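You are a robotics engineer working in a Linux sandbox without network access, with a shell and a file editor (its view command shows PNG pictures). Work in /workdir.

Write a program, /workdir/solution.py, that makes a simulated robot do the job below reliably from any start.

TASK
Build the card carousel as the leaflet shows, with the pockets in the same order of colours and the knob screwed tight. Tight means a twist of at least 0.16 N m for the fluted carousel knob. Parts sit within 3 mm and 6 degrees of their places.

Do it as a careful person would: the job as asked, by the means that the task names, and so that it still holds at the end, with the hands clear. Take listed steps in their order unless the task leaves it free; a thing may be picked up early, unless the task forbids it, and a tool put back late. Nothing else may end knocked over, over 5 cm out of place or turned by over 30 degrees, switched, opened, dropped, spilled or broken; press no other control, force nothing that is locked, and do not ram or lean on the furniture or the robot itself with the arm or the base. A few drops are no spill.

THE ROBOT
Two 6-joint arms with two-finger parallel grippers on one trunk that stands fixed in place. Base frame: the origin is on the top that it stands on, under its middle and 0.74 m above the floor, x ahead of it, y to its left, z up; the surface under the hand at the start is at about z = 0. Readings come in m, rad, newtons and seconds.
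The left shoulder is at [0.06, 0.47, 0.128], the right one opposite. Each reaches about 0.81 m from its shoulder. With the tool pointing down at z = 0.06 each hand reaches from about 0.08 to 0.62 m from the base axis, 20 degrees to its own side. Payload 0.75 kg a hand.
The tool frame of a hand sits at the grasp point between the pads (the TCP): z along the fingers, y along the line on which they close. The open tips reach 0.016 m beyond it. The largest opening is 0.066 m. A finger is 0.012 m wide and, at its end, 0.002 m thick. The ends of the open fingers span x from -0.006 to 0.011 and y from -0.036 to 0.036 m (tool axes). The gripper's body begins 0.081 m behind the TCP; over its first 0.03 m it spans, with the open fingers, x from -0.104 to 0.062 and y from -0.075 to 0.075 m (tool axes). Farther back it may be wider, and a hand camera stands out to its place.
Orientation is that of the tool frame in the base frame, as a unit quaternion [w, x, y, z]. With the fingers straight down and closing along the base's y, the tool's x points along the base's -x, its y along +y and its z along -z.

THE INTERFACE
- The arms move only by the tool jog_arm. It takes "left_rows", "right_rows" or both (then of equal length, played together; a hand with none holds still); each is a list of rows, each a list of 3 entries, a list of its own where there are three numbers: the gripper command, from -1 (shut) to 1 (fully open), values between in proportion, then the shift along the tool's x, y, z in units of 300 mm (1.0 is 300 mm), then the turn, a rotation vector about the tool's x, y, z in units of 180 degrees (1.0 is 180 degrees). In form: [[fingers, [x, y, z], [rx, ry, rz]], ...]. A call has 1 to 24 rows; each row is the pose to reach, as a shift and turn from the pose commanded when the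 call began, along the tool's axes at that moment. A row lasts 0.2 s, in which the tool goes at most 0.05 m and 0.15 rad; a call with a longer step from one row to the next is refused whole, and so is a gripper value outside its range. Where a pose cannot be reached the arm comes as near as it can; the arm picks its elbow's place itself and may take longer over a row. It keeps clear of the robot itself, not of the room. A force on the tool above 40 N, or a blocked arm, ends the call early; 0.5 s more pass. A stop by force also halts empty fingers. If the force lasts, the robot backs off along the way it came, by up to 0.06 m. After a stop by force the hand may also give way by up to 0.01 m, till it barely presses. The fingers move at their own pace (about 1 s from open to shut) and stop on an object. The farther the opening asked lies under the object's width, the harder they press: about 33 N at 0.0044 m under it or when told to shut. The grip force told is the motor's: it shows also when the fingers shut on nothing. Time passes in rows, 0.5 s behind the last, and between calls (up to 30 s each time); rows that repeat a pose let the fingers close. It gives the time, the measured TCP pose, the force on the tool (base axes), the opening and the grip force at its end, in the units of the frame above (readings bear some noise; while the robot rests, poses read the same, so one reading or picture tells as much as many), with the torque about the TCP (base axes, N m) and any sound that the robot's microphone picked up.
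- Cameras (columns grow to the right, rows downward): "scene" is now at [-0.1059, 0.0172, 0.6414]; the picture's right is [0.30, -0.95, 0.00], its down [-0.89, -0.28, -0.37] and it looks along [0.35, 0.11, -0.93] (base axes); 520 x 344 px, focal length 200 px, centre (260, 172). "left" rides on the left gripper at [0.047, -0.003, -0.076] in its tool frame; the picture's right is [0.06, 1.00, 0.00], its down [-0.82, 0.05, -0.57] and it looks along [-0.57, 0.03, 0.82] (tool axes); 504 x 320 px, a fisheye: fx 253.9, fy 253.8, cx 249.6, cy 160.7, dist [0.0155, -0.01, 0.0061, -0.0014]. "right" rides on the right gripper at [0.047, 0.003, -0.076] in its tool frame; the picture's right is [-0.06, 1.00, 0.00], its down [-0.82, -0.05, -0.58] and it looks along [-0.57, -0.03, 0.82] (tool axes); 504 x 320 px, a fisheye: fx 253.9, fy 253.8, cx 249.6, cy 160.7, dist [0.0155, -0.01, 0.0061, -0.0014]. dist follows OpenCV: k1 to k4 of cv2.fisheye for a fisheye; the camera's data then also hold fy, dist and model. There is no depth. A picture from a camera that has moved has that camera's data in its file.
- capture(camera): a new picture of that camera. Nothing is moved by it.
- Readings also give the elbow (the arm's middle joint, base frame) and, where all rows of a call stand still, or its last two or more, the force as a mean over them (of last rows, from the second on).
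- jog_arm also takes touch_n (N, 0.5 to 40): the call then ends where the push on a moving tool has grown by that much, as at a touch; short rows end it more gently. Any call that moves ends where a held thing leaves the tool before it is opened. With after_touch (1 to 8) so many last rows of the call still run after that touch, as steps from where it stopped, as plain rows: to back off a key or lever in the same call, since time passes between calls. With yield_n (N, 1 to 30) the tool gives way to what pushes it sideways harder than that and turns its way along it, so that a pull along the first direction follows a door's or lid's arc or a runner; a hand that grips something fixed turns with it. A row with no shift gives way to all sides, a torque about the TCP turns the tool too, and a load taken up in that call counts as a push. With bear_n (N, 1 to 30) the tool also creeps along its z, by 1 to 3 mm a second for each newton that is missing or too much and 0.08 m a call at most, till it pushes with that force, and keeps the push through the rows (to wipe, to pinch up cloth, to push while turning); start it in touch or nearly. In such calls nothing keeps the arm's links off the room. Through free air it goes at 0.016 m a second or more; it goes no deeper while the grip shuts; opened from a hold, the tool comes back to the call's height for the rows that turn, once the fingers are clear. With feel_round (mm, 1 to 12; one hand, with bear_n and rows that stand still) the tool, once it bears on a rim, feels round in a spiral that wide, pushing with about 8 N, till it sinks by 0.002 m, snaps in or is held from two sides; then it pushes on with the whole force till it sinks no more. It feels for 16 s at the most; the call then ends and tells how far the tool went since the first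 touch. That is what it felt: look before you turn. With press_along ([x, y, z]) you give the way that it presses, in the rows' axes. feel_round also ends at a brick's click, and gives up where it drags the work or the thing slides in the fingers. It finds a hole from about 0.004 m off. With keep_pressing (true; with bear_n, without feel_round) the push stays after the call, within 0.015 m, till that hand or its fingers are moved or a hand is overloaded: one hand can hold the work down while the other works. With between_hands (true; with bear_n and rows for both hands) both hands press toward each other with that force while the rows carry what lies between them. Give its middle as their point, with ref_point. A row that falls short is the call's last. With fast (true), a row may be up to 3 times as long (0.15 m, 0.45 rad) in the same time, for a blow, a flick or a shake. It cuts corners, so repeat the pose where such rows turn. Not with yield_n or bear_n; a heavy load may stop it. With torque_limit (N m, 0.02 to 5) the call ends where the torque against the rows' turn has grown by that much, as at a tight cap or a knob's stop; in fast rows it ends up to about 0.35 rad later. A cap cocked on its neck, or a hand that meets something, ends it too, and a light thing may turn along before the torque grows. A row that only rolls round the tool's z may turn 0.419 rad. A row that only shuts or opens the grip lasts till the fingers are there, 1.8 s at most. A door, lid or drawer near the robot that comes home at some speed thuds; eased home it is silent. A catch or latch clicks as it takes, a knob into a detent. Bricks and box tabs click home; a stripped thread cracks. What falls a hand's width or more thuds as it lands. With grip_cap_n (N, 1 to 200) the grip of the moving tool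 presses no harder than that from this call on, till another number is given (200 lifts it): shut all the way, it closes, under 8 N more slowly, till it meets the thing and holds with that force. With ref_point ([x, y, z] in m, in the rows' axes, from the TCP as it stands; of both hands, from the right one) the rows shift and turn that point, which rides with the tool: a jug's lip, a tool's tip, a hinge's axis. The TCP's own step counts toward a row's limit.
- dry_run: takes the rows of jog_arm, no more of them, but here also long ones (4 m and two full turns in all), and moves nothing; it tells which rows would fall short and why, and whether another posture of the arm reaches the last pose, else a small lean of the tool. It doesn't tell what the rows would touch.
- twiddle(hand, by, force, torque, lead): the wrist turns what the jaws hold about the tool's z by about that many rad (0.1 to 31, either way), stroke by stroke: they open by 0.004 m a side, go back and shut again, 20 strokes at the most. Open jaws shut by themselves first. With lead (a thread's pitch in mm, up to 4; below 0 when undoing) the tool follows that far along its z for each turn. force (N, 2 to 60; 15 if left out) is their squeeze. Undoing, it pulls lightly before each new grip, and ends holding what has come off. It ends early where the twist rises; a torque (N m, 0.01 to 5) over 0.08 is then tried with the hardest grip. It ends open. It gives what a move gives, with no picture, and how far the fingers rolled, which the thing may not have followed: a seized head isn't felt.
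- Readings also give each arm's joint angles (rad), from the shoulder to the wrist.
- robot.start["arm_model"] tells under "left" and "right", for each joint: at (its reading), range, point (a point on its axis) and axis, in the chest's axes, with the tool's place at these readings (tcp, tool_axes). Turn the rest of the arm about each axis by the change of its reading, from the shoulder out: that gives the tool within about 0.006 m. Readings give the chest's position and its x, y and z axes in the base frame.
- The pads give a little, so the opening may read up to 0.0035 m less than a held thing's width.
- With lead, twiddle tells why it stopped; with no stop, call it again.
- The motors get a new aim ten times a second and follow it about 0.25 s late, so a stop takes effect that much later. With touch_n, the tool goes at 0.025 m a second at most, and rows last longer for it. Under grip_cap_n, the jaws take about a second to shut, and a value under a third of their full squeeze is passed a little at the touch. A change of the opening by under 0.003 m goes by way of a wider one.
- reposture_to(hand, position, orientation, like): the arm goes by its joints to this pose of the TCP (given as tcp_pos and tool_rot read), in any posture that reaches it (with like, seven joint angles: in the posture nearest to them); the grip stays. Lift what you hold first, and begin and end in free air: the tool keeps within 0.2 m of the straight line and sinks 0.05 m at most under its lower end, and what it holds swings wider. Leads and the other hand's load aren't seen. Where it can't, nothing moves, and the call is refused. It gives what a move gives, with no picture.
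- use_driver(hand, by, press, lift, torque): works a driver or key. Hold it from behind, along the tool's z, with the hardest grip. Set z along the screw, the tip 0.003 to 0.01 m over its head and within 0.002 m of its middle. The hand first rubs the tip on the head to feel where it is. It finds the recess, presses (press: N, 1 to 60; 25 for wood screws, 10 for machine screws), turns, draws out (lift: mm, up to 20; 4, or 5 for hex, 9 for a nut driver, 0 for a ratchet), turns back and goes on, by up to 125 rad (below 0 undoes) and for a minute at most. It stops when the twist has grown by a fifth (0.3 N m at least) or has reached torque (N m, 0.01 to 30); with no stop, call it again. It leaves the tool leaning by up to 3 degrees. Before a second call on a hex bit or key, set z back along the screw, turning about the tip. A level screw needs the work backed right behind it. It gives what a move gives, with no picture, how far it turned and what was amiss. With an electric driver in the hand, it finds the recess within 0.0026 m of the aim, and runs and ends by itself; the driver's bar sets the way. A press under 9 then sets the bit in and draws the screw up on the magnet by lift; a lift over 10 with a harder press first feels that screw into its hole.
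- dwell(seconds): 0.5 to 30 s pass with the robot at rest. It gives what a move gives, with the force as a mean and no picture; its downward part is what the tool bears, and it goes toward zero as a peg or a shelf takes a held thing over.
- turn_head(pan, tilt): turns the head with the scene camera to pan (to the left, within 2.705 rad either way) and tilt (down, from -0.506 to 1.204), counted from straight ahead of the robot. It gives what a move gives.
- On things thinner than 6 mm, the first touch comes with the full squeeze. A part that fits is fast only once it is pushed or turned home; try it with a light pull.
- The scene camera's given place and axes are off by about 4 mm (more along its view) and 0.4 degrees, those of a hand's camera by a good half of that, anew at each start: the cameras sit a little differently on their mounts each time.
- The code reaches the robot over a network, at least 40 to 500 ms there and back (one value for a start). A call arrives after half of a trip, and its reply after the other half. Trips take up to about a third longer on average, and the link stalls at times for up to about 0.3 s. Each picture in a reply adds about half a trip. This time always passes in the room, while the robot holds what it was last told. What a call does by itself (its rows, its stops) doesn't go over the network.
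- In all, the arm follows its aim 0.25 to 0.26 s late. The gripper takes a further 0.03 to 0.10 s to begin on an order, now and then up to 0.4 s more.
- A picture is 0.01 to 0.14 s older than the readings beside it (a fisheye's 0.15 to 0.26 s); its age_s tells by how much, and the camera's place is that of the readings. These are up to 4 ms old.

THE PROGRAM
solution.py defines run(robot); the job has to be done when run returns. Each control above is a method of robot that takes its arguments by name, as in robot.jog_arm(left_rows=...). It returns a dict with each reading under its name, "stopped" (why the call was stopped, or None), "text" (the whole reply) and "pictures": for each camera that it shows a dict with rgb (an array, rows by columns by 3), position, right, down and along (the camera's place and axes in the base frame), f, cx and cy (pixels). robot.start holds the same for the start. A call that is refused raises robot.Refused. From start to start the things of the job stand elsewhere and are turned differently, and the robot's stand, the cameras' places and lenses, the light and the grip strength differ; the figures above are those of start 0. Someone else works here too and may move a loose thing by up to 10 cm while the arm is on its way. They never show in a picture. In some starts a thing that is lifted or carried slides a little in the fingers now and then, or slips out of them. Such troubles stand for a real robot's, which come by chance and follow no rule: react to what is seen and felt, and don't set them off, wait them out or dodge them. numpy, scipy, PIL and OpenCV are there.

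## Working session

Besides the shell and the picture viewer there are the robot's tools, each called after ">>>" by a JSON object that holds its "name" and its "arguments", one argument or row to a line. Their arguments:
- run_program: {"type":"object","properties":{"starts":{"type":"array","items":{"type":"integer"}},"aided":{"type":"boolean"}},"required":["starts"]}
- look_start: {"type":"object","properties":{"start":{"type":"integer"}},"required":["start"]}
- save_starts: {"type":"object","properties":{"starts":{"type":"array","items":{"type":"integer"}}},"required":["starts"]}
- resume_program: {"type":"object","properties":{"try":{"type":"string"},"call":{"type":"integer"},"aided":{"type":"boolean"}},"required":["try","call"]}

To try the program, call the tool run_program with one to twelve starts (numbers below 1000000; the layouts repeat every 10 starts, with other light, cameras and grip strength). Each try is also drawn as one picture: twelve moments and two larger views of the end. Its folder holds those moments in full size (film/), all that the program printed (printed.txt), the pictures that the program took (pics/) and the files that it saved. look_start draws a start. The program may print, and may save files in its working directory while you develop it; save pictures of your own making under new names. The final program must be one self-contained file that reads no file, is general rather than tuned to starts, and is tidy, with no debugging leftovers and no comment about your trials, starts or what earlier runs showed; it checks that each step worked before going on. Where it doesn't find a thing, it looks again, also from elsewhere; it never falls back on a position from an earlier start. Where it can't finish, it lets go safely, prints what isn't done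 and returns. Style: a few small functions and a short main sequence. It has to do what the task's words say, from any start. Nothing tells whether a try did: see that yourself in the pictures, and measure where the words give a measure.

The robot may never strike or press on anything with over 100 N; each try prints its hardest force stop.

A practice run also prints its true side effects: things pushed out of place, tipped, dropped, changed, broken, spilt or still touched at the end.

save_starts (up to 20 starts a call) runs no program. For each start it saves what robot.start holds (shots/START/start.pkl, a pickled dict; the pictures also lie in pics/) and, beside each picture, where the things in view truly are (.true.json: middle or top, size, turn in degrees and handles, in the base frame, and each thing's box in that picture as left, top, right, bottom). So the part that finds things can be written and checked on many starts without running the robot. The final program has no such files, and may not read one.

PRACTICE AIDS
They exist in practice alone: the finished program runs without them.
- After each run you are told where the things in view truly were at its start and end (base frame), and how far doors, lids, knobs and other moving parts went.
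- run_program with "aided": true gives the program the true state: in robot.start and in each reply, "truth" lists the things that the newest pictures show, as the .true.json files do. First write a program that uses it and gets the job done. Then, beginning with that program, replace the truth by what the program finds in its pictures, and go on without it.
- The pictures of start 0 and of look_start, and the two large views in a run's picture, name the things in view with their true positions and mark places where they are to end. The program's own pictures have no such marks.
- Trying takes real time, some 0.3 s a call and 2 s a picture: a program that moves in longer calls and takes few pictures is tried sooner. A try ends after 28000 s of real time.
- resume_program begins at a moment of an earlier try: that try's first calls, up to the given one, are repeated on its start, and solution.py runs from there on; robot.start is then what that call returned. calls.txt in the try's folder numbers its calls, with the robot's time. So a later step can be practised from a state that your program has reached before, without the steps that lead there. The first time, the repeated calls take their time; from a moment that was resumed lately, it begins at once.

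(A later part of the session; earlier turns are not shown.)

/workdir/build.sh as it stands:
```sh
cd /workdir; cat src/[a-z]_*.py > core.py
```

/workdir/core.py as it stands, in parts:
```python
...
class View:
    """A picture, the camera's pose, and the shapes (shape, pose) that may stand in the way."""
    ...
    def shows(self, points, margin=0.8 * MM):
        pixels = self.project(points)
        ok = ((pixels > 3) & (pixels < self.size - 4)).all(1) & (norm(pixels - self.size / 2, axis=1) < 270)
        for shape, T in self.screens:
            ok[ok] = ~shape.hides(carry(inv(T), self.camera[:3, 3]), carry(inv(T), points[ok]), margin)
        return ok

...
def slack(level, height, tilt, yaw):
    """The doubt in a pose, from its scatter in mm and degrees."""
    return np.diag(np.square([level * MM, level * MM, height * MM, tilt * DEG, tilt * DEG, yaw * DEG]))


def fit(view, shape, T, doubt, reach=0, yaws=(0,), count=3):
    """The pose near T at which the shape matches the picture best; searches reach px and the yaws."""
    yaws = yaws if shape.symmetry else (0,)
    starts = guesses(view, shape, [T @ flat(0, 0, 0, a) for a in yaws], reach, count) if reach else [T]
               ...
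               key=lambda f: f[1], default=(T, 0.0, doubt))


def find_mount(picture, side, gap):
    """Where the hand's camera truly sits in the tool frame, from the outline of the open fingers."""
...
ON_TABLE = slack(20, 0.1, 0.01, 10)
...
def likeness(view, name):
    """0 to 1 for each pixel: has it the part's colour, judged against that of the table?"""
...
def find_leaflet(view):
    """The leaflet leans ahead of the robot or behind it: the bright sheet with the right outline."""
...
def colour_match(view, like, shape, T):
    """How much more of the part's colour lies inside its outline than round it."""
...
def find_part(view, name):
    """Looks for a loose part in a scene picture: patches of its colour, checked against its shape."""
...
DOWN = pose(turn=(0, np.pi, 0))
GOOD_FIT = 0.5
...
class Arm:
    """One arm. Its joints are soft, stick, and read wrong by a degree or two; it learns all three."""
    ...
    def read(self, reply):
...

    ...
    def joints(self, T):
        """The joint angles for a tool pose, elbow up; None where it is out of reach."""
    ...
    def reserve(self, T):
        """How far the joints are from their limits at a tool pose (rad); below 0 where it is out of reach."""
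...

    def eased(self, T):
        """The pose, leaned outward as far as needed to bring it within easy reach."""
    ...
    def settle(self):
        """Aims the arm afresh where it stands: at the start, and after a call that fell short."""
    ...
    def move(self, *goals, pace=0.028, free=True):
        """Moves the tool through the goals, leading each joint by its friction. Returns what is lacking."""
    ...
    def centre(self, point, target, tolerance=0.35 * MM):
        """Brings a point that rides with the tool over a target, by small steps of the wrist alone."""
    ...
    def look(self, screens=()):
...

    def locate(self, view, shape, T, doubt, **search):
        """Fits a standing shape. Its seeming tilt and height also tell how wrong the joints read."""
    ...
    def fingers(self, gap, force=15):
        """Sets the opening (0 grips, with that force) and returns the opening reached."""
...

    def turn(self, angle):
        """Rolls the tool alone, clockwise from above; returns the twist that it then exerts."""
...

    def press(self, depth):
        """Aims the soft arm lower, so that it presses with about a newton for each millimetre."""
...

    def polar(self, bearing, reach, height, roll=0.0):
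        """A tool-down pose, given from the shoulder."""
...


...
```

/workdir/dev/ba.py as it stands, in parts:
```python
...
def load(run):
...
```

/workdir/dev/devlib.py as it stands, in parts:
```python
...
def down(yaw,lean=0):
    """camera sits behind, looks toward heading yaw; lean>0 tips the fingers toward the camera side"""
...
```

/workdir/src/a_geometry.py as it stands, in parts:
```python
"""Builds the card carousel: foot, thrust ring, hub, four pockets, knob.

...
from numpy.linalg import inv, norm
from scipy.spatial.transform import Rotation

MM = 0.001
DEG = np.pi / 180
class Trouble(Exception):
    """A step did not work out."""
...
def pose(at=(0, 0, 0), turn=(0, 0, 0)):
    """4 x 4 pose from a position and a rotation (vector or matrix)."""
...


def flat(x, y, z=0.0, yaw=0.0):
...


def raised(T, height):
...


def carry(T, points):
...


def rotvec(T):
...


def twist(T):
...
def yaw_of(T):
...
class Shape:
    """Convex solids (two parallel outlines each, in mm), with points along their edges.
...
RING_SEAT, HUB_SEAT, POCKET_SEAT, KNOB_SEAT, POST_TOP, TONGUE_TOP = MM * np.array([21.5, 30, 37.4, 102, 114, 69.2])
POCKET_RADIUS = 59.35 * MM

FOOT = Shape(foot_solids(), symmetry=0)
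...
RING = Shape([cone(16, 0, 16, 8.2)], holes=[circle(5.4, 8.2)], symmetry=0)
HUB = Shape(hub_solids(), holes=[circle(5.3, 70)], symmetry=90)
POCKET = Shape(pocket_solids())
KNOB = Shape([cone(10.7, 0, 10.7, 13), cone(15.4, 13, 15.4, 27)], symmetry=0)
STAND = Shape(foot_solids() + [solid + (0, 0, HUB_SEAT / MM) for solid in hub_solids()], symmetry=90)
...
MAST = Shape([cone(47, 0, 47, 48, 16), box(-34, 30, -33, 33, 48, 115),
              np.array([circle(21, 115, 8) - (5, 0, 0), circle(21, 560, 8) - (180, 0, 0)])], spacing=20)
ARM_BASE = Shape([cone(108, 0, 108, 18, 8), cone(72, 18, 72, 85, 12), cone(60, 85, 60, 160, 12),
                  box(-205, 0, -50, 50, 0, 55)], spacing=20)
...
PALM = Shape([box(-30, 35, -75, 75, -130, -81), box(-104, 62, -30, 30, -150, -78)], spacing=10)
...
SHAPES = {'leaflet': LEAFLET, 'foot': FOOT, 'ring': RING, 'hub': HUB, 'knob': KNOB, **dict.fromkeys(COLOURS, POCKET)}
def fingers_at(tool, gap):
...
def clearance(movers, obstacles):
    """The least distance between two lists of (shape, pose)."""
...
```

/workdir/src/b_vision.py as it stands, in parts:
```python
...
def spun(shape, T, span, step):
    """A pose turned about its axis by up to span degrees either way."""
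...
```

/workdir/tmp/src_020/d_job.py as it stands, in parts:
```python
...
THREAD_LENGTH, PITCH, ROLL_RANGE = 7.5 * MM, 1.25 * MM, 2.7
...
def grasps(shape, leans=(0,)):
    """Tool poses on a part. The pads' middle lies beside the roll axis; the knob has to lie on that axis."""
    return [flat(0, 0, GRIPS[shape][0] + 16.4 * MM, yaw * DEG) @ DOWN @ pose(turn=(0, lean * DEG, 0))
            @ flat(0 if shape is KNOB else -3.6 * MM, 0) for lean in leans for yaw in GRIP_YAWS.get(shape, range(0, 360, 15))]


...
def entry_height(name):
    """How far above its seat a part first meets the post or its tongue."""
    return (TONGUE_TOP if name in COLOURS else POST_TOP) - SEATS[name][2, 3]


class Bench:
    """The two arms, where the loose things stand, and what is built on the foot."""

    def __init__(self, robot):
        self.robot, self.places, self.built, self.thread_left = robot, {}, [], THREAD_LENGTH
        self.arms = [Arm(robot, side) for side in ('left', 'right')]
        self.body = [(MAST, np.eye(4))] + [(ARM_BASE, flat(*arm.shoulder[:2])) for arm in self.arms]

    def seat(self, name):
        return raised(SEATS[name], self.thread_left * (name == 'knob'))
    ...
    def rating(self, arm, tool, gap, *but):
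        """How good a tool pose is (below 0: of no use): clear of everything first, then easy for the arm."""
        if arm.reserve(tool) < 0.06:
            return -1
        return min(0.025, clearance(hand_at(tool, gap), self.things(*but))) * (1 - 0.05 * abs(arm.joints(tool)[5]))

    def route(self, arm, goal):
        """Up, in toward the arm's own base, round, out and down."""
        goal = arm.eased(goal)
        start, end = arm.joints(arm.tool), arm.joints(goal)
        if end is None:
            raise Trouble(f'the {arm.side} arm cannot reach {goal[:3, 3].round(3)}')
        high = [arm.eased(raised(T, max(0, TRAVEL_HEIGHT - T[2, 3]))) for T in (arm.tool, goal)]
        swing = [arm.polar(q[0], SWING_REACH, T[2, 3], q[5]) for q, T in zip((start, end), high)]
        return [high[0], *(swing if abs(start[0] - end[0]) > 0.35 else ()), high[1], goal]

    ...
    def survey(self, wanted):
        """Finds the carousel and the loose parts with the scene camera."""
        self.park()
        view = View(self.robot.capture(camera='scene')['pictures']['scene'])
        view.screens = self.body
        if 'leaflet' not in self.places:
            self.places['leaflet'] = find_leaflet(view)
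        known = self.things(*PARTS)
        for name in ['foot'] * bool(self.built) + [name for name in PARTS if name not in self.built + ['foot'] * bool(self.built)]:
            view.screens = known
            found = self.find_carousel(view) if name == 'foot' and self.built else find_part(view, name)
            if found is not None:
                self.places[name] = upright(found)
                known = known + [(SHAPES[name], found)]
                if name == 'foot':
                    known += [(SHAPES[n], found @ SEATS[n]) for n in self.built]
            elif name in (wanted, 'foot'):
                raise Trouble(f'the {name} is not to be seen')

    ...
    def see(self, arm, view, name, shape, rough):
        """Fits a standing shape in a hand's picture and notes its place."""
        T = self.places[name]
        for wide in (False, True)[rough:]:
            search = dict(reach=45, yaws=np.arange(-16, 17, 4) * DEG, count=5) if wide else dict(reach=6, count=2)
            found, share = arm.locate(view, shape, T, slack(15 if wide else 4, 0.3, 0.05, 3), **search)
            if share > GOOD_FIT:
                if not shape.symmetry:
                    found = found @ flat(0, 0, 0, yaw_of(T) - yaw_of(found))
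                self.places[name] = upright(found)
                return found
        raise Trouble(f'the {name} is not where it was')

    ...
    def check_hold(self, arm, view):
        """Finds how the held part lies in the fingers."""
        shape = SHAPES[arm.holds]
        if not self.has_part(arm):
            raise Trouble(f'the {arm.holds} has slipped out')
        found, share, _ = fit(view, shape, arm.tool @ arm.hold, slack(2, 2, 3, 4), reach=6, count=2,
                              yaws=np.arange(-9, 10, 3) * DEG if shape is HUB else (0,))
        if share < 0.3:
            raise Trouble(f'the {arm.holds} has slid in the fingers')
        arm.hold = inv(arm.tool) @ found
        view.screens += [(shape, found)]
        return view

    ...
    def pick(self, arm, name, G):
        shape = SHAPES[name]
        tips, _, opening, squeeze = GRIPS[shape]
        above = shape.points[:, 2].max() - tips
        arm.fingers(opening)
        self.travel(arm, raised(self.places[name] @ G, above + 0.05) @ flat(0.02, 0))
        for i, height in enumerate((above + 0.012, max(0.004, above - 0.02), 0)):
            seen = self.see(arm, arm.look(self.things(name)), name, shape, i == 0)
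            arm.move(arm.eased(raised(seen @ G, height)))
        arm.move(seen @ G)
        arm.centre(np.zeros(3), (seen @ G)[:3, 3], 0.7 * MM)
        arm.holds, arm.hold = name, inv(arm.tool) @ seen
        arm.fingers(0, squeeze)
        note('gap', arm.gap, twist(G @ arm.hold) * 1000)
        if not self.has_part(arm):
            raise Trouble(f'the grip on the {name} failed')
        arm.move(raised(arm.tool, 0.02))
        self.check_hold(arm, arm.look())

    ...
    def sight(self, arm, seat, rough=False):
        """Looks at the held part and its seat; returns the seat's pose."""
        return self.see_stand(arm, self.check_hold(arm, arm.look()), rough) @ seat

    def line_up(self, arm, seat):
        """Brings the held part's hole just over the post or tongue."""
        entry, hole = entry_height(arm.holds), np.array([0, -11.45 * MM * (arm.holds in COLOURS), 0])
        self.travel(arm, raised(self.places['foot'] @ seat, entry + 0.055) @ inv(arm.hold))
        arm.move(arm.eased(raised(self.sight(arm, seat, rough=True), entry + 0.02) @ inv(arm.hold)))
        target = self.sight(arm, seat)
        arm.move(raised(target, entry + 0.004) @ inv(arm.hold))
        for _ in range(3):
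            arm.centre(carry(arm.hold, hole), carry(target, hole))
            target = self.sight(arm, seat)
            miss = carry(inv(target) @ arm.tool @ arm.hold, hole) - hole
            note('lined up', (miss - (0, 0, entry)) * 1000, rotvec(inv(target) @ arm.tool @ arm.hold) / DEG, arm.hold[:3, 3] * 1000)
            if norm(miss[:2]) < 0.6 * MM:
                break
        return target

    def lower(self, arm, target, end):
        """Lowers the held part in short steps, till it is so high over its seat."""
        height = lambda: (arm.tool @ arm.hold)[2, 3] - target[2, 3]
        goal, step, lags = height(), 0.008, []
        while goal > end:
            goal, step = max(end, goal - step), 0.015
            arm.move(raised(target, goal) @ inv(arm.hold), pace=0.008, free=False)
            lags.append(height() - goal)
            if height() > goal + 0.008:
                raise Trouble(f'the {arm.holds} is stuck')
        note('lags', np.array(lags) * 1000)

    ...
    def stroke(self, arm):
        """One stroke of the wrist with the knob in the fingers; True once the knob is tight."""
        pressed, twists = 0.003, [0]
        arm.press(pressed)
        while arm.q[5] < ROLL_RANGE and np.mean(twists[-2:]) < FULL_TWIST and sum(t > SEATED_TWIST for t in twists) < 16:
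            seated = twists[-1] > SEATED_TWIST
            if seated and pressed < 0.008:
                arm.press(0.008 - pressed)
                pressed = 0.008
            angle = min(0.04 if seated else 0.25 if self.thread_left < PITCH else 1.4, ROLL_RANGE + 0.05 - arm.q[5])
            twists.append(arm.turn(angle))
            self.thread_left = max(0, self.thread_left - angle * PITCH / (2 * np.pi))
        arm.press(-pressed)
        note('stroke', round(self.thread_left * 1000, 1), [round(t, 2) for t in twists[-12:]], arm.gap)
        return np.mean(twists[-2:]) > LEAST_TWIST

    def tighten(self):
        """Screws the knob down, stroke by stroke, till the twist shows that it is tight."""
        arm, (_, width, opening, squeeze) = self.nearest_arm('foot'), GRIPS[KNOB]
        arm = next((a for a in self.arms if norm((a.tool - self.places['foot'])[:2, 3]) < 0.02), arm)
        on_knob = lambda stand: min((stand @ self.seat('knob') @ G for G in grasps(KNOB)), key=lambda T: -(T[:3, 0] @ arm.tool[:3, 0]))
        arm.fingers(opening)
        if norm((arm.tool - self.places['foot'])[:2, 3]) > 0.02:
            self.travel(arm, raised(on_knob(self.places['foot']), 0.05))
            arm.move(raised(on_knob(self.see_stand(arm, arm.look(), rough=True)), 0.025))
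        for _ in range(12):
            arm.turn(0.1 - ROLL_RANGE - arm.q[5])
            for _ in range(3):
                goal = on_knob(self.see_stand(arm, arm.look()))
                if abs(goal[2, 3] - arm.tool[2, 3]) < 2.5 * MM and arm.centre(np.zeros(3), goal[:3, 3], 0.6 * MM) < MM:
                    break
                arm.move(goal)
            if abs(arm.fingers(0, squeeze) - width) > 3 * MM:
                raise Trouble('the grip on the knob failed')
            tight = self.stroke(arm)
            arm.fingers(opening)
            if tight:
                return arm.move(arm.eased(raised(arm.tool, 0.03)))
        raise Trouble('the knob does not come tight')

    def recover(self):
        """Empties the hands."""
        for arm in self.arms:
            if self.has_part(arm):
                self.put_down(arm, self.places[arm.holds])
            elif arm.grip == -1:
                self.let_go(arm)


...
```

```bash
cd /workdir; cat > src/d_bench.py <<'E'


# ---------------------------------------------------------------- the bench: what stands where

PARTS = ('foot', *COLOURS, 'hub', 'ring', 'knob')
STEPS = ('ring', 'hub', 'green', 'blue', 'yellow', 'red', 'knob')
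ROUND = ('red', 'yellow', 'blue', 'green')  # the leaflet's view from above, anticlockwise
SEATS = {'foot': np.eye(4), 'ring': flat(0, 0, RING_SEAT), 'hub': flat(0, 0, HUB_SEAT), 'knob': flat(0, 0, KNOB_SEAT),
         **{name: flat(0, 0, POCKET_SEAT, k * 90 * DEG) @ flat(0, POCKET_RADIUS) for k, name in enumerate(ROUND)}}
TRAVEL_HEIGHT, SWING_REACH = 0.21, 0.26


def hand_at(tool, gap):
    return fingers_at(tool, gap) + [(PALM, tool)]


def upright(T):
    return flat(*T[:2, 3], 0, yaw_of(T))


class Bench:
    """The two arms, where the loose things stand, and what is built on the foot."""

    def __init__(self, robot):
        self.robot, self.places, self.built, self.thread_left = robot, {}, [], THREAD_LENGTH
        self.arms = [Arm(robot, side) for side in ('left', 'right')]
        self.body = [(MAST, np.eye(4))] + [(ARM_BASE, flat(*arm.shoulder[:2])) for arm in self.arms]

    def seat(self, name):
        return raised(SEATS[name], self.thread_left * (name == 'knob'))

    def things(self, *but):
        places = {**self.places, **{name: self.places['foot'] @ self.seat(name) for name in self.built}}
        return self.body + [(SHAPES[name], T) for name, T in places.items() if name not in but]

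    def nearest_arm(self, name):
        return min(self.arms, key=lambda arm: norm(arm.shoulder[:2] - self.places[name][:2, 3]))

    def rating(self, arm, tool, gap, *but):
        """How good a tool pose is (below 0: of no use): clear of everything first, then easy for the arm."""
        if arm.reserve(tool) < 0.06:
            return -1
        ease = 1 - 0.05 * abs(arm.joints(tool)[5]) - (1 + tool[2, 2])
        return min(0.025, clearance(hand_at(tool, gap), self.things(*but))) * ease

    def route(self, arm, goal):
        """Up, in toward the arm's own base, round, out and down."""
        goal = arm.eased(goal)
        start, end = arm.joints(arm.tool), arm.joints(goal)
        if end is None:
            raise Trouble(f'the {arm.side} arm cannot reach {goal[:3, 3].round(3)}')
        high = [arm.eased(raised(T, max(0, TRAVEL_HEIGHT - T[2, 3]))) for T in (arm.tool, goal)]
        swing = [arm.polar(q[0], SWING_REACH, T[2, 3], q[5]) for q, T in zip((start, end), high)]
        return [high[0], *(swing if abs(start[0] - end[0]) > 0.35 else ()), high[1], goal]

    def park(self, but=None):
        for arm in self.arms:
            if arm is not but and norm(arm.tool[:2, 3] - arm.shoulder[:2] - (SWING_REACH, 0)) > 0.03:
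                arm.move(*self.route(arm, arm.polar(0, SWING_REACH, 0.26)))

    def travel(self, arm, goal):
        self.park(but=arm)
        arm.move(*self.route(arm, goal))

    def survey(self, wanted):
        """Finds the carousel and the loose parts with the scene camera."""
        self.park()
        view = View(self.robot.capture(camera='scene')['pictures']['scene'])
        view.screens = self.body
        if 'leaflet' not in self.places:
            self.places['leaflet'] = find_leaflet(view)
        view.screens = self.things(*PARTS)
        for name in (name for name in PARTS if name not in self.built):
            found = self.find_carousel(view) if name == 'foot' and self.built else find_part(view, name)
            if found is not None:
                self.places[name] = upright(found)
                view.screens = self.things(*(n for n in PARTS[PARTS.index(name) + 1:] if n not in self.built))
            elif name in (wanted, 'foot'):
                raise Trouble(f'the {name} is not to be seen')

    def find_carousel(self, view):
        shape = Shape([carry(self.seat(name), solid * MM) / MM for name in ['foot'] + self.built
                       for solid in SHAPES[name].solids], symmetry=360 if 'hub' in self.built else 0)
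        pockets = {name: likeness(view, name) for name in self.built if name in COLOURS}
        colours = lambda T: sum(colour_match(view, like, POCKET, T @ SEATS[name]) for name, like in pockets.items())
        for reach, span, least in ((6, 20, 0.7), (40, 180, 0.4)):
            found, share, _ = fit(view, shape, spun(shape, self.places['foot'], span, 10), ON_TABLE, reach, 6)
            note('carousel', reach, round(share, 2))
            if share > least:
                return max((found @ flat(0, 0, 0, k * 90 * DEG) for k in range(4)), key=colours)

    def see(self, arm, view, name, shape, rough):
        """Fits a standing shape in a hand's picture and notes its place."""
        T = self.places[name]
        for wide in (False, True)[rough:]:
            found, share = arm.locate(view, shape, T, wide)
            if share > GOOD_FIT:
                if not shape.symmetry:
                    found = found @ flat(0, 0, 0, yaw_of(T) - yaw_of(found))
                self.places[name] = upright(found)
                return found
        raise Trouble(f'the {name} is not where it was')

    def see_stand(self, arm, view, rough=False):
        view.screens += self.things(arm.holds, 'foot', 'hub')
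        return self.see(arm, view, 'foot', STAND if 'hub' in self.built else FOOT, rough)
E
cat > src/e_job.py <<'E'


# ---------------------------------------------------------------- picking and placing

# For each shape: height of the fingertips on it, its width there, the opening to approach with (m), the squeeze (N).
GRIPS = {FOOT: (0.062, 0.010, 0.034, 25), RING: (0.002, 0.031, 0.050, 20), HUB: (0.046, 0.0236, 0.044, 20),
         POCKET: (0.010, 0.0339, 0.050, 20), KNOB: (0.010, 0.0308, 0.046, 25)}
GRIP_YAWS = {HUB: range(45, 360, 90), POCKET: (0, 180)}


def grasps(shape, leans=(0,)):
    """Tool poses on a part. The pads' middle lies beside the roll axis; the knob has to lie on that axis."""
    return [flat(0, 0, GRIPS[shape][0], yaw * DEG) @ DOWN @ pose(turn=(0, lean * DEG, 0))
            @ flat(0 if shape is KNOB else -3.6 * MM, 0, -16.4 * MM)
            for lean in leans for yaw in GRIP_YAWS.get(shape, range(0, 360, 15))]


def grasp_rating(bench, arm, name, G):
    return bench.rating(arm, bench.places[name] @ G, GRIPS[SHAPES[name]][2], name)


def has_part(arm):
    return arm.holds and -5 * MM < arm.gap - GRIPS[SHAPES[arm.holds]][1] < 3 * MM


def check_hold(arm, view):
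    """Finds how the held part lies in the fingers; it may have slid, or swung about the pads."""
    shape = SHAPES[arm.holds]
    if not has_part(arm):
        raise Trouble(f'the {arm.holds} has slipped out')
    starts = [arm.tool @ pose((0, 0, slide * MM), (0, swing * DEG, 0)) @ arm.first_hold
              for slide in np.arange(-9, 22, 1.5) for swing in ((-4, 0, 4) if shape.symmetry else (0,))]
    doubt = slack(0.7, 1, 1.5, 2)
    found, share, _ = max(fit(view, shape, starts, doubt, 1), fit(view, shape, [arm.tool @ arm.hold], doubt, 3, 2),
                          key=lambda f: f[1])
    note('  hold', round(share, 2), twist(inv(arm.first_hold) @ inv(arm.tool) @ found) * [1e3, 1e3, 1e3, 57, 57, 57])
    if share < (0.5 if shape is RING else 0.33):
        raise Trouble(f'the {arm.holds} has turned in the fingers')
    arm.hold = inv(arm.tool) @ found
    view.screens += [(shape, found)]
    return view


def pick(bench, arm, name, G):
    """Comes down on a part in stages, looking at each, then grips and lifts it."""
    shape = SHAPES[name]
    tips, _, opening, squeeze = GRIPS[shape]
    above = shape.points[:, 2].max() - tips
    arm.fingers(opening)
    bench.travel(arm, raised(bench.places[name] @ G, above + 0.05) @ flat(0.02, 0))
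    for i, height in enumerate((above + 0.012, max(0.004, above - 0.02), 0)):
        seen = bench.see(arm, arm.look(bench.things(name)), name, shape, i == 0)
        arm.move(arm.eased(raised(seen @ G, height)))
    arm.move(seen @ G)
    arm.centre(np.zeros(3), (seen @ G)[:3, 3], 0.7 * MM)
    arm.holds = name
    arm.hold = arm.first_hold = inv(arm.tool) @ seen
    arm.fingers(0, squeeze)
    note('gap', arm.gap, twist(G @ arm.hold) * 1000)
    if not has_part(arm):
        raise Trouble(f'the grip on the {name} failed')
    arm.move(raised(arm.tool, 0.03))
    check_hold(arm, arm.look())
    arm.first_hold = arm.hold


def let_go(arm):
    arm.holds = None
    arm.fingers(max(arm.gap, 0.025) + 0.012)
    arm.move(arm.eased(raised(arm.tool, 0.03)))


def put_down(bench, arm, xy):
    """Stands the held part on the table, turned as suits the hand best."""
    name = arm.holds
    spots = [flat(*xy, 0, yaw_of(arm.tool @ arm.hold) + turn * DEG) for turn in (0, 45, -45, 90, -90)]
    spot = max(spots[:1 if name == 'foot' else None], key=lambda T: bench.rating(arm, T @ inv(arm.hold), arm.gap + 0.012, name))
    if name == 'foot':
        arm.move(raised(spot, 0.025) @ inv(arm.hold))
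    else:
        bench.travel(arm, raised(spot, 0.035) @ inv(arm.hold))
    try:
        check_hold(arm, arm.look())
    except Trouble as trouble:
        print(trouble)
    arm.move(raised(spot, 0.003) @ inv(arm.hold))
    arm.move(raised(spot, -0.002) @ inv(arm.hold), free=False)
    bench.places[name] = spot
    let_go(arm)


def room(things, spots):
    """How far each spot on the table is from the nearest of the things."""
    points = np.vstack([carry(T, shape.points) for shape, T in things])
    return cKDTree(points[points[:, 2] < 0.15, :2]).query(spots)[0]


def free_spot(bench, arm, name):
    """A roomy spot on the arm's side of the table, not far from the part's place."""
    spots = np.mgrid[0.04:0.25:0.01, 0.17:0.33:0.01].reshape(2, -1).T * (1, np.sign(arm.shoulder[1]))
    space = room(bench.things(name), spots) - abs(SHAPES[name].points[:, :2]).max()
    return spots[np.argmax(space.clip(max=0.045) - 0.05 * norm(spots - bench.places[name][:2, 3], axis=1))]


def shift(bench, name, xy=None):
    """Stands a part elsewhere. The hand may lean to get at it."""
    arm = bench.nearest_arm(name)
    pick(bench, arm, name, max(grasps(SHAPES[name], (0, 15, -15, 30, -30)), key=lambda G: grasp_rating(bench, arm, name, G)))
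    put_down(bench, arm, free_spot(bench, arm, name) if xy is None else xy)


def set_foot(bench):
    """Stands the foot where both arms reach it and the carousel has room; clears parts out of its way."""
    here = bench.places['foot'][:2, 3]
    spots = np.r_[[here], np.mgrid[0.16:0.245:0.005, -0.05:0.055:0.005].reshape(2, -1).T]
    reach = np.max([norm(spots - arm.shoulder[:2], axis=1) for arm in bench.arms], axis=0)
    space = {name: room([(SHAPES[name], T)], spots) - (FOOT_RADIUS if name in ('ring', 'hub') else CAROUSEL_RADIUS)
             for name, T in bench.places.items() if name in STEPS}
    fixed = room(bench.things(*PARTS), spots) - CAROUSEL_RADIUS
    cost = ((reach - 0.5).clip(0) + 3 * (reach - 0.52).clip(0) + 0.3 * (0.04 - fixed).clip(0) + 5 * (0.018 - fixed).clip(0)
            + sum(0.3 * (0.035 - s).clip(0, 0.03) + 0.025 * (s < 0.008) for s in space.values()))
    best = np.argmin(cost + 0.015 * (spots != here).any(1))
    note('foot', here * 1000, spots[best] * 1000, cost[[0, best]] * 1000, {n: round(s[best] * 1000) for n, s in space.items() if s[best] < 0.04})
    for name in (name for name in space if space[name][best] < 0.008):
        shift(bench, name)
    if best:
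        shift(bench, 'foot', spots[best])


# ---------------------------------------------------------------- building

PITCH, ROLL_RANGE = 1.25 * MM, 2.7
SEATED_TWIST, LEAST_TWIST, FULL_TWIST = 0.16, 0.28, 0.35  # N m as read, with some 0.05 of the wrist's friction


def entry_height(name):
    """How far above its seat a part first meets the post or its tongue."""
    return (TONGUE_TOP if name in COLOURS else POST_TOP) - SEATS[name][2, 3]


def seat_rating(bench, arm, name, seat, hold):
    tool = bench.places['foot'] @ seat @ inv(hold)
    return min(bench.rating(arm, raised(tool, h), GRIPS[SHAPES[name]][1] + 0.012, name, 'foot', 'hub', 'ring')
               for h in (0, entry_height(name) + 0.004))


def sight(bench, arm, seat, rough=False):
    """Looks at the held part and its seat; returns the seat's pose."""
    return bench.see_stand(arm, check_hold(arm, arm.look()), rough) @ seat


def line_up(bench, arm, seat):
    """Brings the held part's hole just over the post or tongue, first from aside so that the post's top shows."""
    entry, hole = entry_height(arm.holds), np.array([0, -11.45 * MM * (arm.holds in COLOURS), 0])
    aside = flat(0 if arm.holds in COLOURS else -0.024, 0)
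    bench.travel(arm, raised(bench.places['foot'] @ seat, entry + 0.05) @ inv(arm.hold) @ aside)
    arm.move(arm.eased(raised(sight(bench, arm, seat, rough=True), entry + 0.014) @ inv(arm.hold) @ aside))
    target = sight(bench, arm, seat)
    arm.move(raised(target, entry + 0.005) @ inv(arm.hold))
    for _ in range(4):
        arm.centre(carry(arm.hold, hole), carry(target, hole))
        target = sight(bench, arm, seat)
        miss = carry(inv(target) @ arm.tool @ arm.hold, hole) - hole
        note('lined up', (miss - (0, 0, entry)) * 1000, rotvec(inv(target) @ arm.tool @ arm.hold) / DEG)
        if norm(miss[:2]) < 0.6 * MM:
            break
    return target


def lower(arm, target, end):
    """Lowers the held part in short steps, till it is so high over its seat."""
    height = lambda: (arm.tool @ arm.hold)[2, 3] - target[2, 3]
    goal, lags = height(), []
    while goal > end:
        goal = max(end, goal - 0.013)
        arm.move(raised(target, goal) @ inv(arm.hold), pace=0.008, free=False)
        lags.append(height() - goal)
        if height() > goal + 0.009 or not has_part(arm):
            raise Trouble(f'the {arm.holds} is stuck')
    note('lags', np.array(lags) * 1000)


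def insert(bench, arm, seat):
    """Threads the held part on, checks that it has gone on, and takes it down to its seat."""
    name, target = arm.holds, line_up(bench, arm, seat)
    entry = entry_height(name)
    stages = [(THREAD_LENGTH - 2 * MM, entry - 2 * MM)] if name == 'knob' else [(entry - 5 * MM, entry - MM), (0, 7 * MM)]
    for goal, highest in stages:
        lower(arm, target, goal)
        target = sight(bench, arm, seat)
        offset = (inv(target) @ arm.tool @ arm.hold)[:3, 3]
        note('stage', (offset - (0, 0, goal)) * 1000)
        if offset[2] > highest or norm(offset[:2]) > 3 * MM:
            raise Trouble(f'the {name} has not gone on')


def check_seat(bench, arm, name, seat):
    """Does the part sit in its place, now that the hand is off it?"""
    view = arm.look()
    place = bench.see_stand(arm, view) @ seat
    view.screens = fingers_at(arm.tool, arm.gap) + bench.things(name)
    starts = [raised(place, h) for h in np.arange(0, entry_height(name), 2 * MM)]
    found, share, _ = fit(view, SHAPES[name], starts, slack(1.5, 1.5, 2, 2), 2)
    note('left', round(share, 2), twist(inv(place) @ found) * 1000)


def plan(bench, name):
    """The arm and grasp that suit the part both where it stands and on its seat, and the ways that it may sit."""
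    shape = SHAPES[name]
    seats = [SEATS[name] @ flat(0, 0, 0, a) for a in np.arange(0, 2 * np.pi - 0.01, shape.symmetry or 15 * DEG)]
    options = [(arm, G) for arm in bench.arms for G in grasps(shape)]
    ratings = [grasp_rating(bench, arm, name, G) * (1 if arm is bench.nearest_arm(name) else 0.3) for arm, G in options]
    for i in np.argsort(ratings)[::-1]:
        arm, G = options[i]
        if ratings[i] > 0 and any(seat_rating(bench, arm, name, seat, inv(G)) > 0 for seat in seats):
            return arm, G, seats
    shift(bench, name)
    raise Trouble(f'the {name} had to be stood elsewhere first')


def turn_seats(bench, name):
    """Sets the hub's arms askew to the robot; gives each colour the arm of the hub that lies nearest to it."""
    foot = bench.places['foot']
    if name == 'hub':
        bench.places['foot'] = flat(*foot[:2, 3], 0, 45 * DEG)
    elif bench.built[-1:] == ['hub']:
        far = lambda T: sum(norm((T @ SEATS[n])[:2, 3] - bench.nearest_arm(n).shoulder[:2]) ** 2
                            for n in COLOURS if n in bench.places)
        bench.places['foot'] = min((foot @ flat(0, 0, 0, k * 90 * DEG) for k in range(4)), key=far)


def mount(bench, name):
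    turn_seats(bench, name)
    arm, G, seats = plan(bench, name)
    pick(bench, arm, name, G)
    seat = max(seats, key=lambda S: seat_rating(bench, arm, name, S, arm.hold))
    insert(bench, arm, seat)
    if name == 'knob':
        arm.turn(min(2, ROLL_RANGE - arm.q[5]))
    let_go(arm)
    del bench.places[name]
    bench.built.append(name)
    check_seat(bench, arm, name, seat)


def stroke(bench, arm):
    """One stroke of the wrist with the knob in the fingers; True once the knob is tight."""
    pressed, twists = 0.003, [0]
    arm.press(pressed)
    while arm.q[5] < ROLL_RANGE and np.mean(twists[-2:]) < FULL_TWIST and sum(t > SEATED_TWIST for t in twists) < 16:
        seated = twists[-1] > SEATED_TWIST
        if seated and pressed < 0.008:
            arm.press(0.008 - pressed)
            pressed = 0.008
        angle = min(0.04 if seated else 0.25 if bench.thread_left < PITCH else 1.4, ROLL_RANGE + 0.05 - arm.q[5])
        twists.append(arm.turn(angle))
        bench.thread_left = max(0, bench.thread_left - angle * PITCH / (2 * np.pi))
    arm.press(-pressed)
    note('stroke', round(bench.thread_left * 1000, 1), [round(t, 2) for t in twists[-12:]], arm.gap)
    return np.mean(twists[-2:]) > LEAST_TWIST


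def tighten(bench):
    """Screws the knob down, stroke by stroke, till the twist shows that it is tight."""
    _, width, opening, squeeze = GRIPS[KNOB]
    over = [arm for arm in bench.arms if norm((arm.tool - bench.places['foot'])[:2, 3]) < 0.02]
    arm = over[0] if over else bench.nearest_arm('foot')
    on_knob = lambda stand: max((stand @ bench.seat('knob') @ G for G in grasps(KNOB)), key=lambda T: T[:3, 0] @ arm.tool[:3, 0])
    arm.fingers(opening)
    if not over:
        bench.travel(arm, raised(on_knob(bench.places['foot']), 0.05))
        arm.move(raised(on_knob(bench.see_stand(arm, arm.look(), rough=True)), 0.025))
    for _ in range(12):
        arm.turn(0.1 - ROLL_RANGE - arm.q[5])
        for _ in range(3):
            goal = on_knob(bench.see_stand(arm, arm.look()))
            if abs(goal[2, 3] - arm.tool[2, 3]) < 2.5 * MM and arm.centre(np.zeros(3), goal[:3, 3], 0.6 * MM) < MM:
                break
            arm.move(goal)
        if arm.fingers(0, squeeze) < width / 2:
            bench.built.remove('knob')
            raise Trouble('the knob is not on the post')
        if abs(arm.gap - width) > 3 * MM:
            raise Trouble('the grip on the knob failed')
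        tight = stroke(bench, arm)
        arm.fingers(opening)
        if tight:
            return arm.move(arm.eased(raised(arm.tool, 0.03)))
    raise Trouble('the knob does not come tight')


def recover(bench):
    """Empties the hands."""
    for arm in bench.arms:
        if has_part(arm):
            put_down(bench, arm, bench.places['foot'][:2, 3] if arm.holds == 'foot' else free_spot(bench, arm, arm.holds))
        elif arm.grip == -1:
            let_go(arm)


def do_step(bench, name):
    """One step of the leaflet, tried afresh after any trouble; True if it is done."""
    for _ in range(5):
        try:
            recover(bench)
            bench.survey(name)
            if not bench.built:
                set_foot(bench)
            note('==', name, len(bench.robot.log))
            if name not in bench.built:
                mount(bench, name)
            if name == 'knob':
                tighten(bench)
            return True
        except Trouble as trouble:
            print('TROUBLE', len(bench.robot.log), trouble)
    return False


note = print


def run(robot):
    bench = Bench(robot)
    for arm in bench.arms:
        arm.mount = find_mount(robot.start['pictures'][arm.side], arm.side, arm.gap)[0]
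        arm.settle()
    robot.turn_head(pan=0, tilt=1.2)
    done = all(do_step(bench, name) for name in STEPS)
    recover(bench)
    bench.park()
    robot.capture(camera='scene')
    print('done', done)
E
rm src/d_job.py
python - <<'E'
def sub(path,old,new,count=1):
    s=open(path).read(); assert old in s,(path,old); open(path,'w').write(s.replace(old,new,count))
g='/workdir/src/a_geometry.py'
sub(g,"POCKET_RADIUS = 59.35 * MM","POCKET_RADIUS, FOOT_RADIUS, CAROUSEL_RADIUS, THREAD_LENGTH = MM * np.array([59.35, 66, 91, 7.5])")
sub(g,"from scipy.spatial.transform","from scipy.spatial import cKDTree\nfrom scipy.spatial.transform")
E
sh build.sh; cat > tmp/t_plan.py <<'E'
import sys,pickle,json,time; sys.path[:0]=['.','dev']
import core
from core import *
np.set_printoptions(precision=0,suppress=True,linewidth=200)
class R: pass
def layout(i):
    r=R(); r.start=pickle.load(open(f'shots/{i}/start.pkl','rb')); b=Bench(r); tr={}
    for j in range(i,40,10):
        for t in json.load(open(f'shots/{j}/pics/000_scene.true.json'))['things']:
            for n in SHAPES:
                if n in t['name']: tr[n]=t
    for n,t in tr.items(): b.places[n]=flat(*t['centre'][:2],0,(t['yaw']+(180 if n in COLOURS else 0))*DEG)
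    v=View(r.start['pictures']['scene']); b.places['leaflet']=find_leaflet(v)
    return b
def shift(b,name,xy=None):
    xy=free_spot(b,b.nearest_arm(name),name) if xy is None else xy
    print('   shift',name,xy*1000); b.places[name]=flat(*xy,0,yaw_of(b.places[name]))
core.shift=shift
if __name__=='__main__':
  for i in range(10):
    b=layout(i); t0=time.time(); set_foot(b); line=[]
    for n in STEPS:
        turn_seats(b,n); arm,G,seats=plan(b,n)
        line.append(f"{n[:3]}:{arm.side[0]} {grasp_rating(b,arm,n,G)*1000:.0f}/{max(seat_rating(b,arm,n,s,inv(G)) for s in seats)*1000:.0f}")
        del b.places[n]; b.built.append(n)
    print(i,*line,'%.1fs'%(time.time()-t0))
E
python tmp/t_plan.py
```

```text
foot [239. -35.] [185. -15.] [86. 15.] {'red': 13, 'blue': 10}
   shift foot [185. -15.]
0 rin:r 7/25 hub:l 24/25 gre:r 24/22 blu:l 4/22 yel:l 23/19 red:r 9/22 kno:r 25/25 0.5s
foot [122.  93.] [180.  15.] [226.   6.] {'hub': 15}
   shift foot [180.  15.]
1 rin:l 10/25 hub:r 25/25 gre:l 24/24 blu:r 20/22 yel:r 25/20 red:l 20/21 kno:l 23/25 0.5s
foot [164. -53.] [235.   0.] [75.  9.] {'blue': 10}
   shift foot [235.   0.]
2 rin:r 18/25 hub:l 24/25 gre:r 12/24 blu:l 12/22 yel:l 25/24 red:r 24/22 kno:r 25/25 0.6s
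foot [186.  58.] [180.  15.] [111.   7.] {'red': 13}
   shift foot [180.  15.]
3 rin:r 25/25 hub:l 25/25 gre:r 4/24 blu:l 22/22 yel:l 24/19 red:r 12/22 kno:r 17/25 0.8s
foot [145. -52.] [180. -15.] [77. 34.] {'red': 36, 'yellow': -23}
   shift yellow [240. 170.]
   shift foot [180. -15.]
4 rin:l 7/25 hub:l 25/25 gre:r 25/24 blu:l 24/21 yel:l 15/19 red:r 9/19 kno:r 25/25 0.6s
foot [210.   4.] [210.   4.] [0. 0.] {'blue': 37}
5 rin:r 13/25 hub:l 23/25 gre:r 9/22 blu:l 14/21 yel:l 25/19 red:r 24/19 kno:r 3/25 0.8s
foot [129.   9.] [180.  15.] [151.   0.] {'red': 35}
   shift foot [180.  15.]
6 rin:r 19/25 hub:l 25/25 gre:r 23/24 blu:l 24/22 yel:l 24/24 red:r 14/19 kno:r 25/25 0.6s
foot [193. -16.] [193. -16.] [4. 4.] {}
7 rin:r 25/25 hub:l 25/25 gre:r 25/24 blu:l 17/21 yel:l 25/19 red:r 16/19 kno:r 17/25 0.6s
foot [150. -42.] [180. -15.] [26.  0.] {}
   shift foot [180. -15.]
8 rin:l 25/25 hub:r 25/25 gre:l 24/24 blu:r 25/21 yel:r 25/23 red:l 14/20 kno:l 24/25 0.7s
foot [ 106. -137.] [180.  15.] [392.  41.] {'hub': -30, 'blue': 13}
   shift hub [200. 170.]
   shift foot [180.  15.]
9 rin:r 25/25 hub:l 25/25 gre:r 25/22 blu:r 9/23 yel:l 24/19 red:r 24/22 kno:r 25/25 0.7s
```

```bash
cd /workdir; cat > dev/sub.py <<'E'
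def sub(path,old,new,count=1):
    path='/workdir/src/'+path; s=open(path).read(); assert old in s,(path,old); open(path,'w').write(s.replace(old,new,count))
def between(path,a,b,new):
    path='/workdir/src/'+path; s=open(path).read(); i=s.index(a); j=s.index(b,i) if b else len(s); open(path,'w').write(s[:i]+new+s[j:])
E
PYTHONPATH=dev python - <<'E'
from sub import *
j='e_job.py'
sub(j,"""    if name == 'foot':
        arm.move(raised(spot, 0.025) @ inv(arm.hold))
    else:
        bench.travel(arm, raised(spot, 0.035) @ inv(arm.hold))
""","""    above = raised(spot, 0.03) @ inv(arm.hold)
    if room(bench.things(name), np.linspace((arm.tool @ arm.hold)[:2, 3], xy, 30)).min() > FOOT_RADIUS + 0.004:
        arm.move(above)
    else:
        bench.travel(arm, above)
""")
sub(j,"""    space = room(bench.things(name), spots) - abs(SHAPES[name].points[:, :2]).max()
""","""    space = np.minimum(room(bench.things(name), spots), norm(spots - bench.plot, axis=1) - CAROUSEL_RADIUS)
    space -= abs(SHAPES[name].points[:, :2]).max()
""")
sub(j,"""    for name in (name for name in space if space[name][best] < 0.008):""","""    bench.plot = spots[best]
    for name in (name for name in space if space[name][best] < 0.008):""")
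sub(j,"shift(bench, 'foot', spots[best])","shift(bench, 'foot', bench.plot)")
sub('d_bench.py',"""        self.arms = [Arm""","""        self.plot = None  # where the carousel is to stand
        self.arms = [Arm""")
E
sh build.sh; python tmp/t_plan.py | grep -A3 -E "shift (hub|yel)"; cat > dev/summ.py <<'E'
"""summ.py RUNPREFIX : short digest of printed.txt"""
import sys,glob
for d in sorted(glob.glob('runs/'+sys.argv[1]+'*')):
    t=open(d+'/printed.txt').read().split('\n'); keys=tuple(sys.argv[2:]) or ('TROUBLE','done','Traceback','  File','the ')
    print('#',d); step=''
    for l in t:
        if l.startswith('=='): step=l.split()[1]
        if l.startswith(keys): print('  ',step,l[:170])
E
```

```text
   shift yellow [240. 170.]
   shift foot [180. -15.]
4 rin:l 7/25 hub:l 25/25 gre:r 25/24 blu:l 24/21 yel:l 15/19 red:r 9/19 kno:r 25/25 0.5s
foot [210.   4.] [210.   4.] [0. 0.] {'blue': 37}
--
   shift hub [130. 210.]
   shift foot [180.  15.]
9 rin:r 25/25 hub:l 25/25 gre:r 25/22 blu:r 9/23 yel:l 24/19 red:r 24/22 kno:r 25/25 0.5s
```

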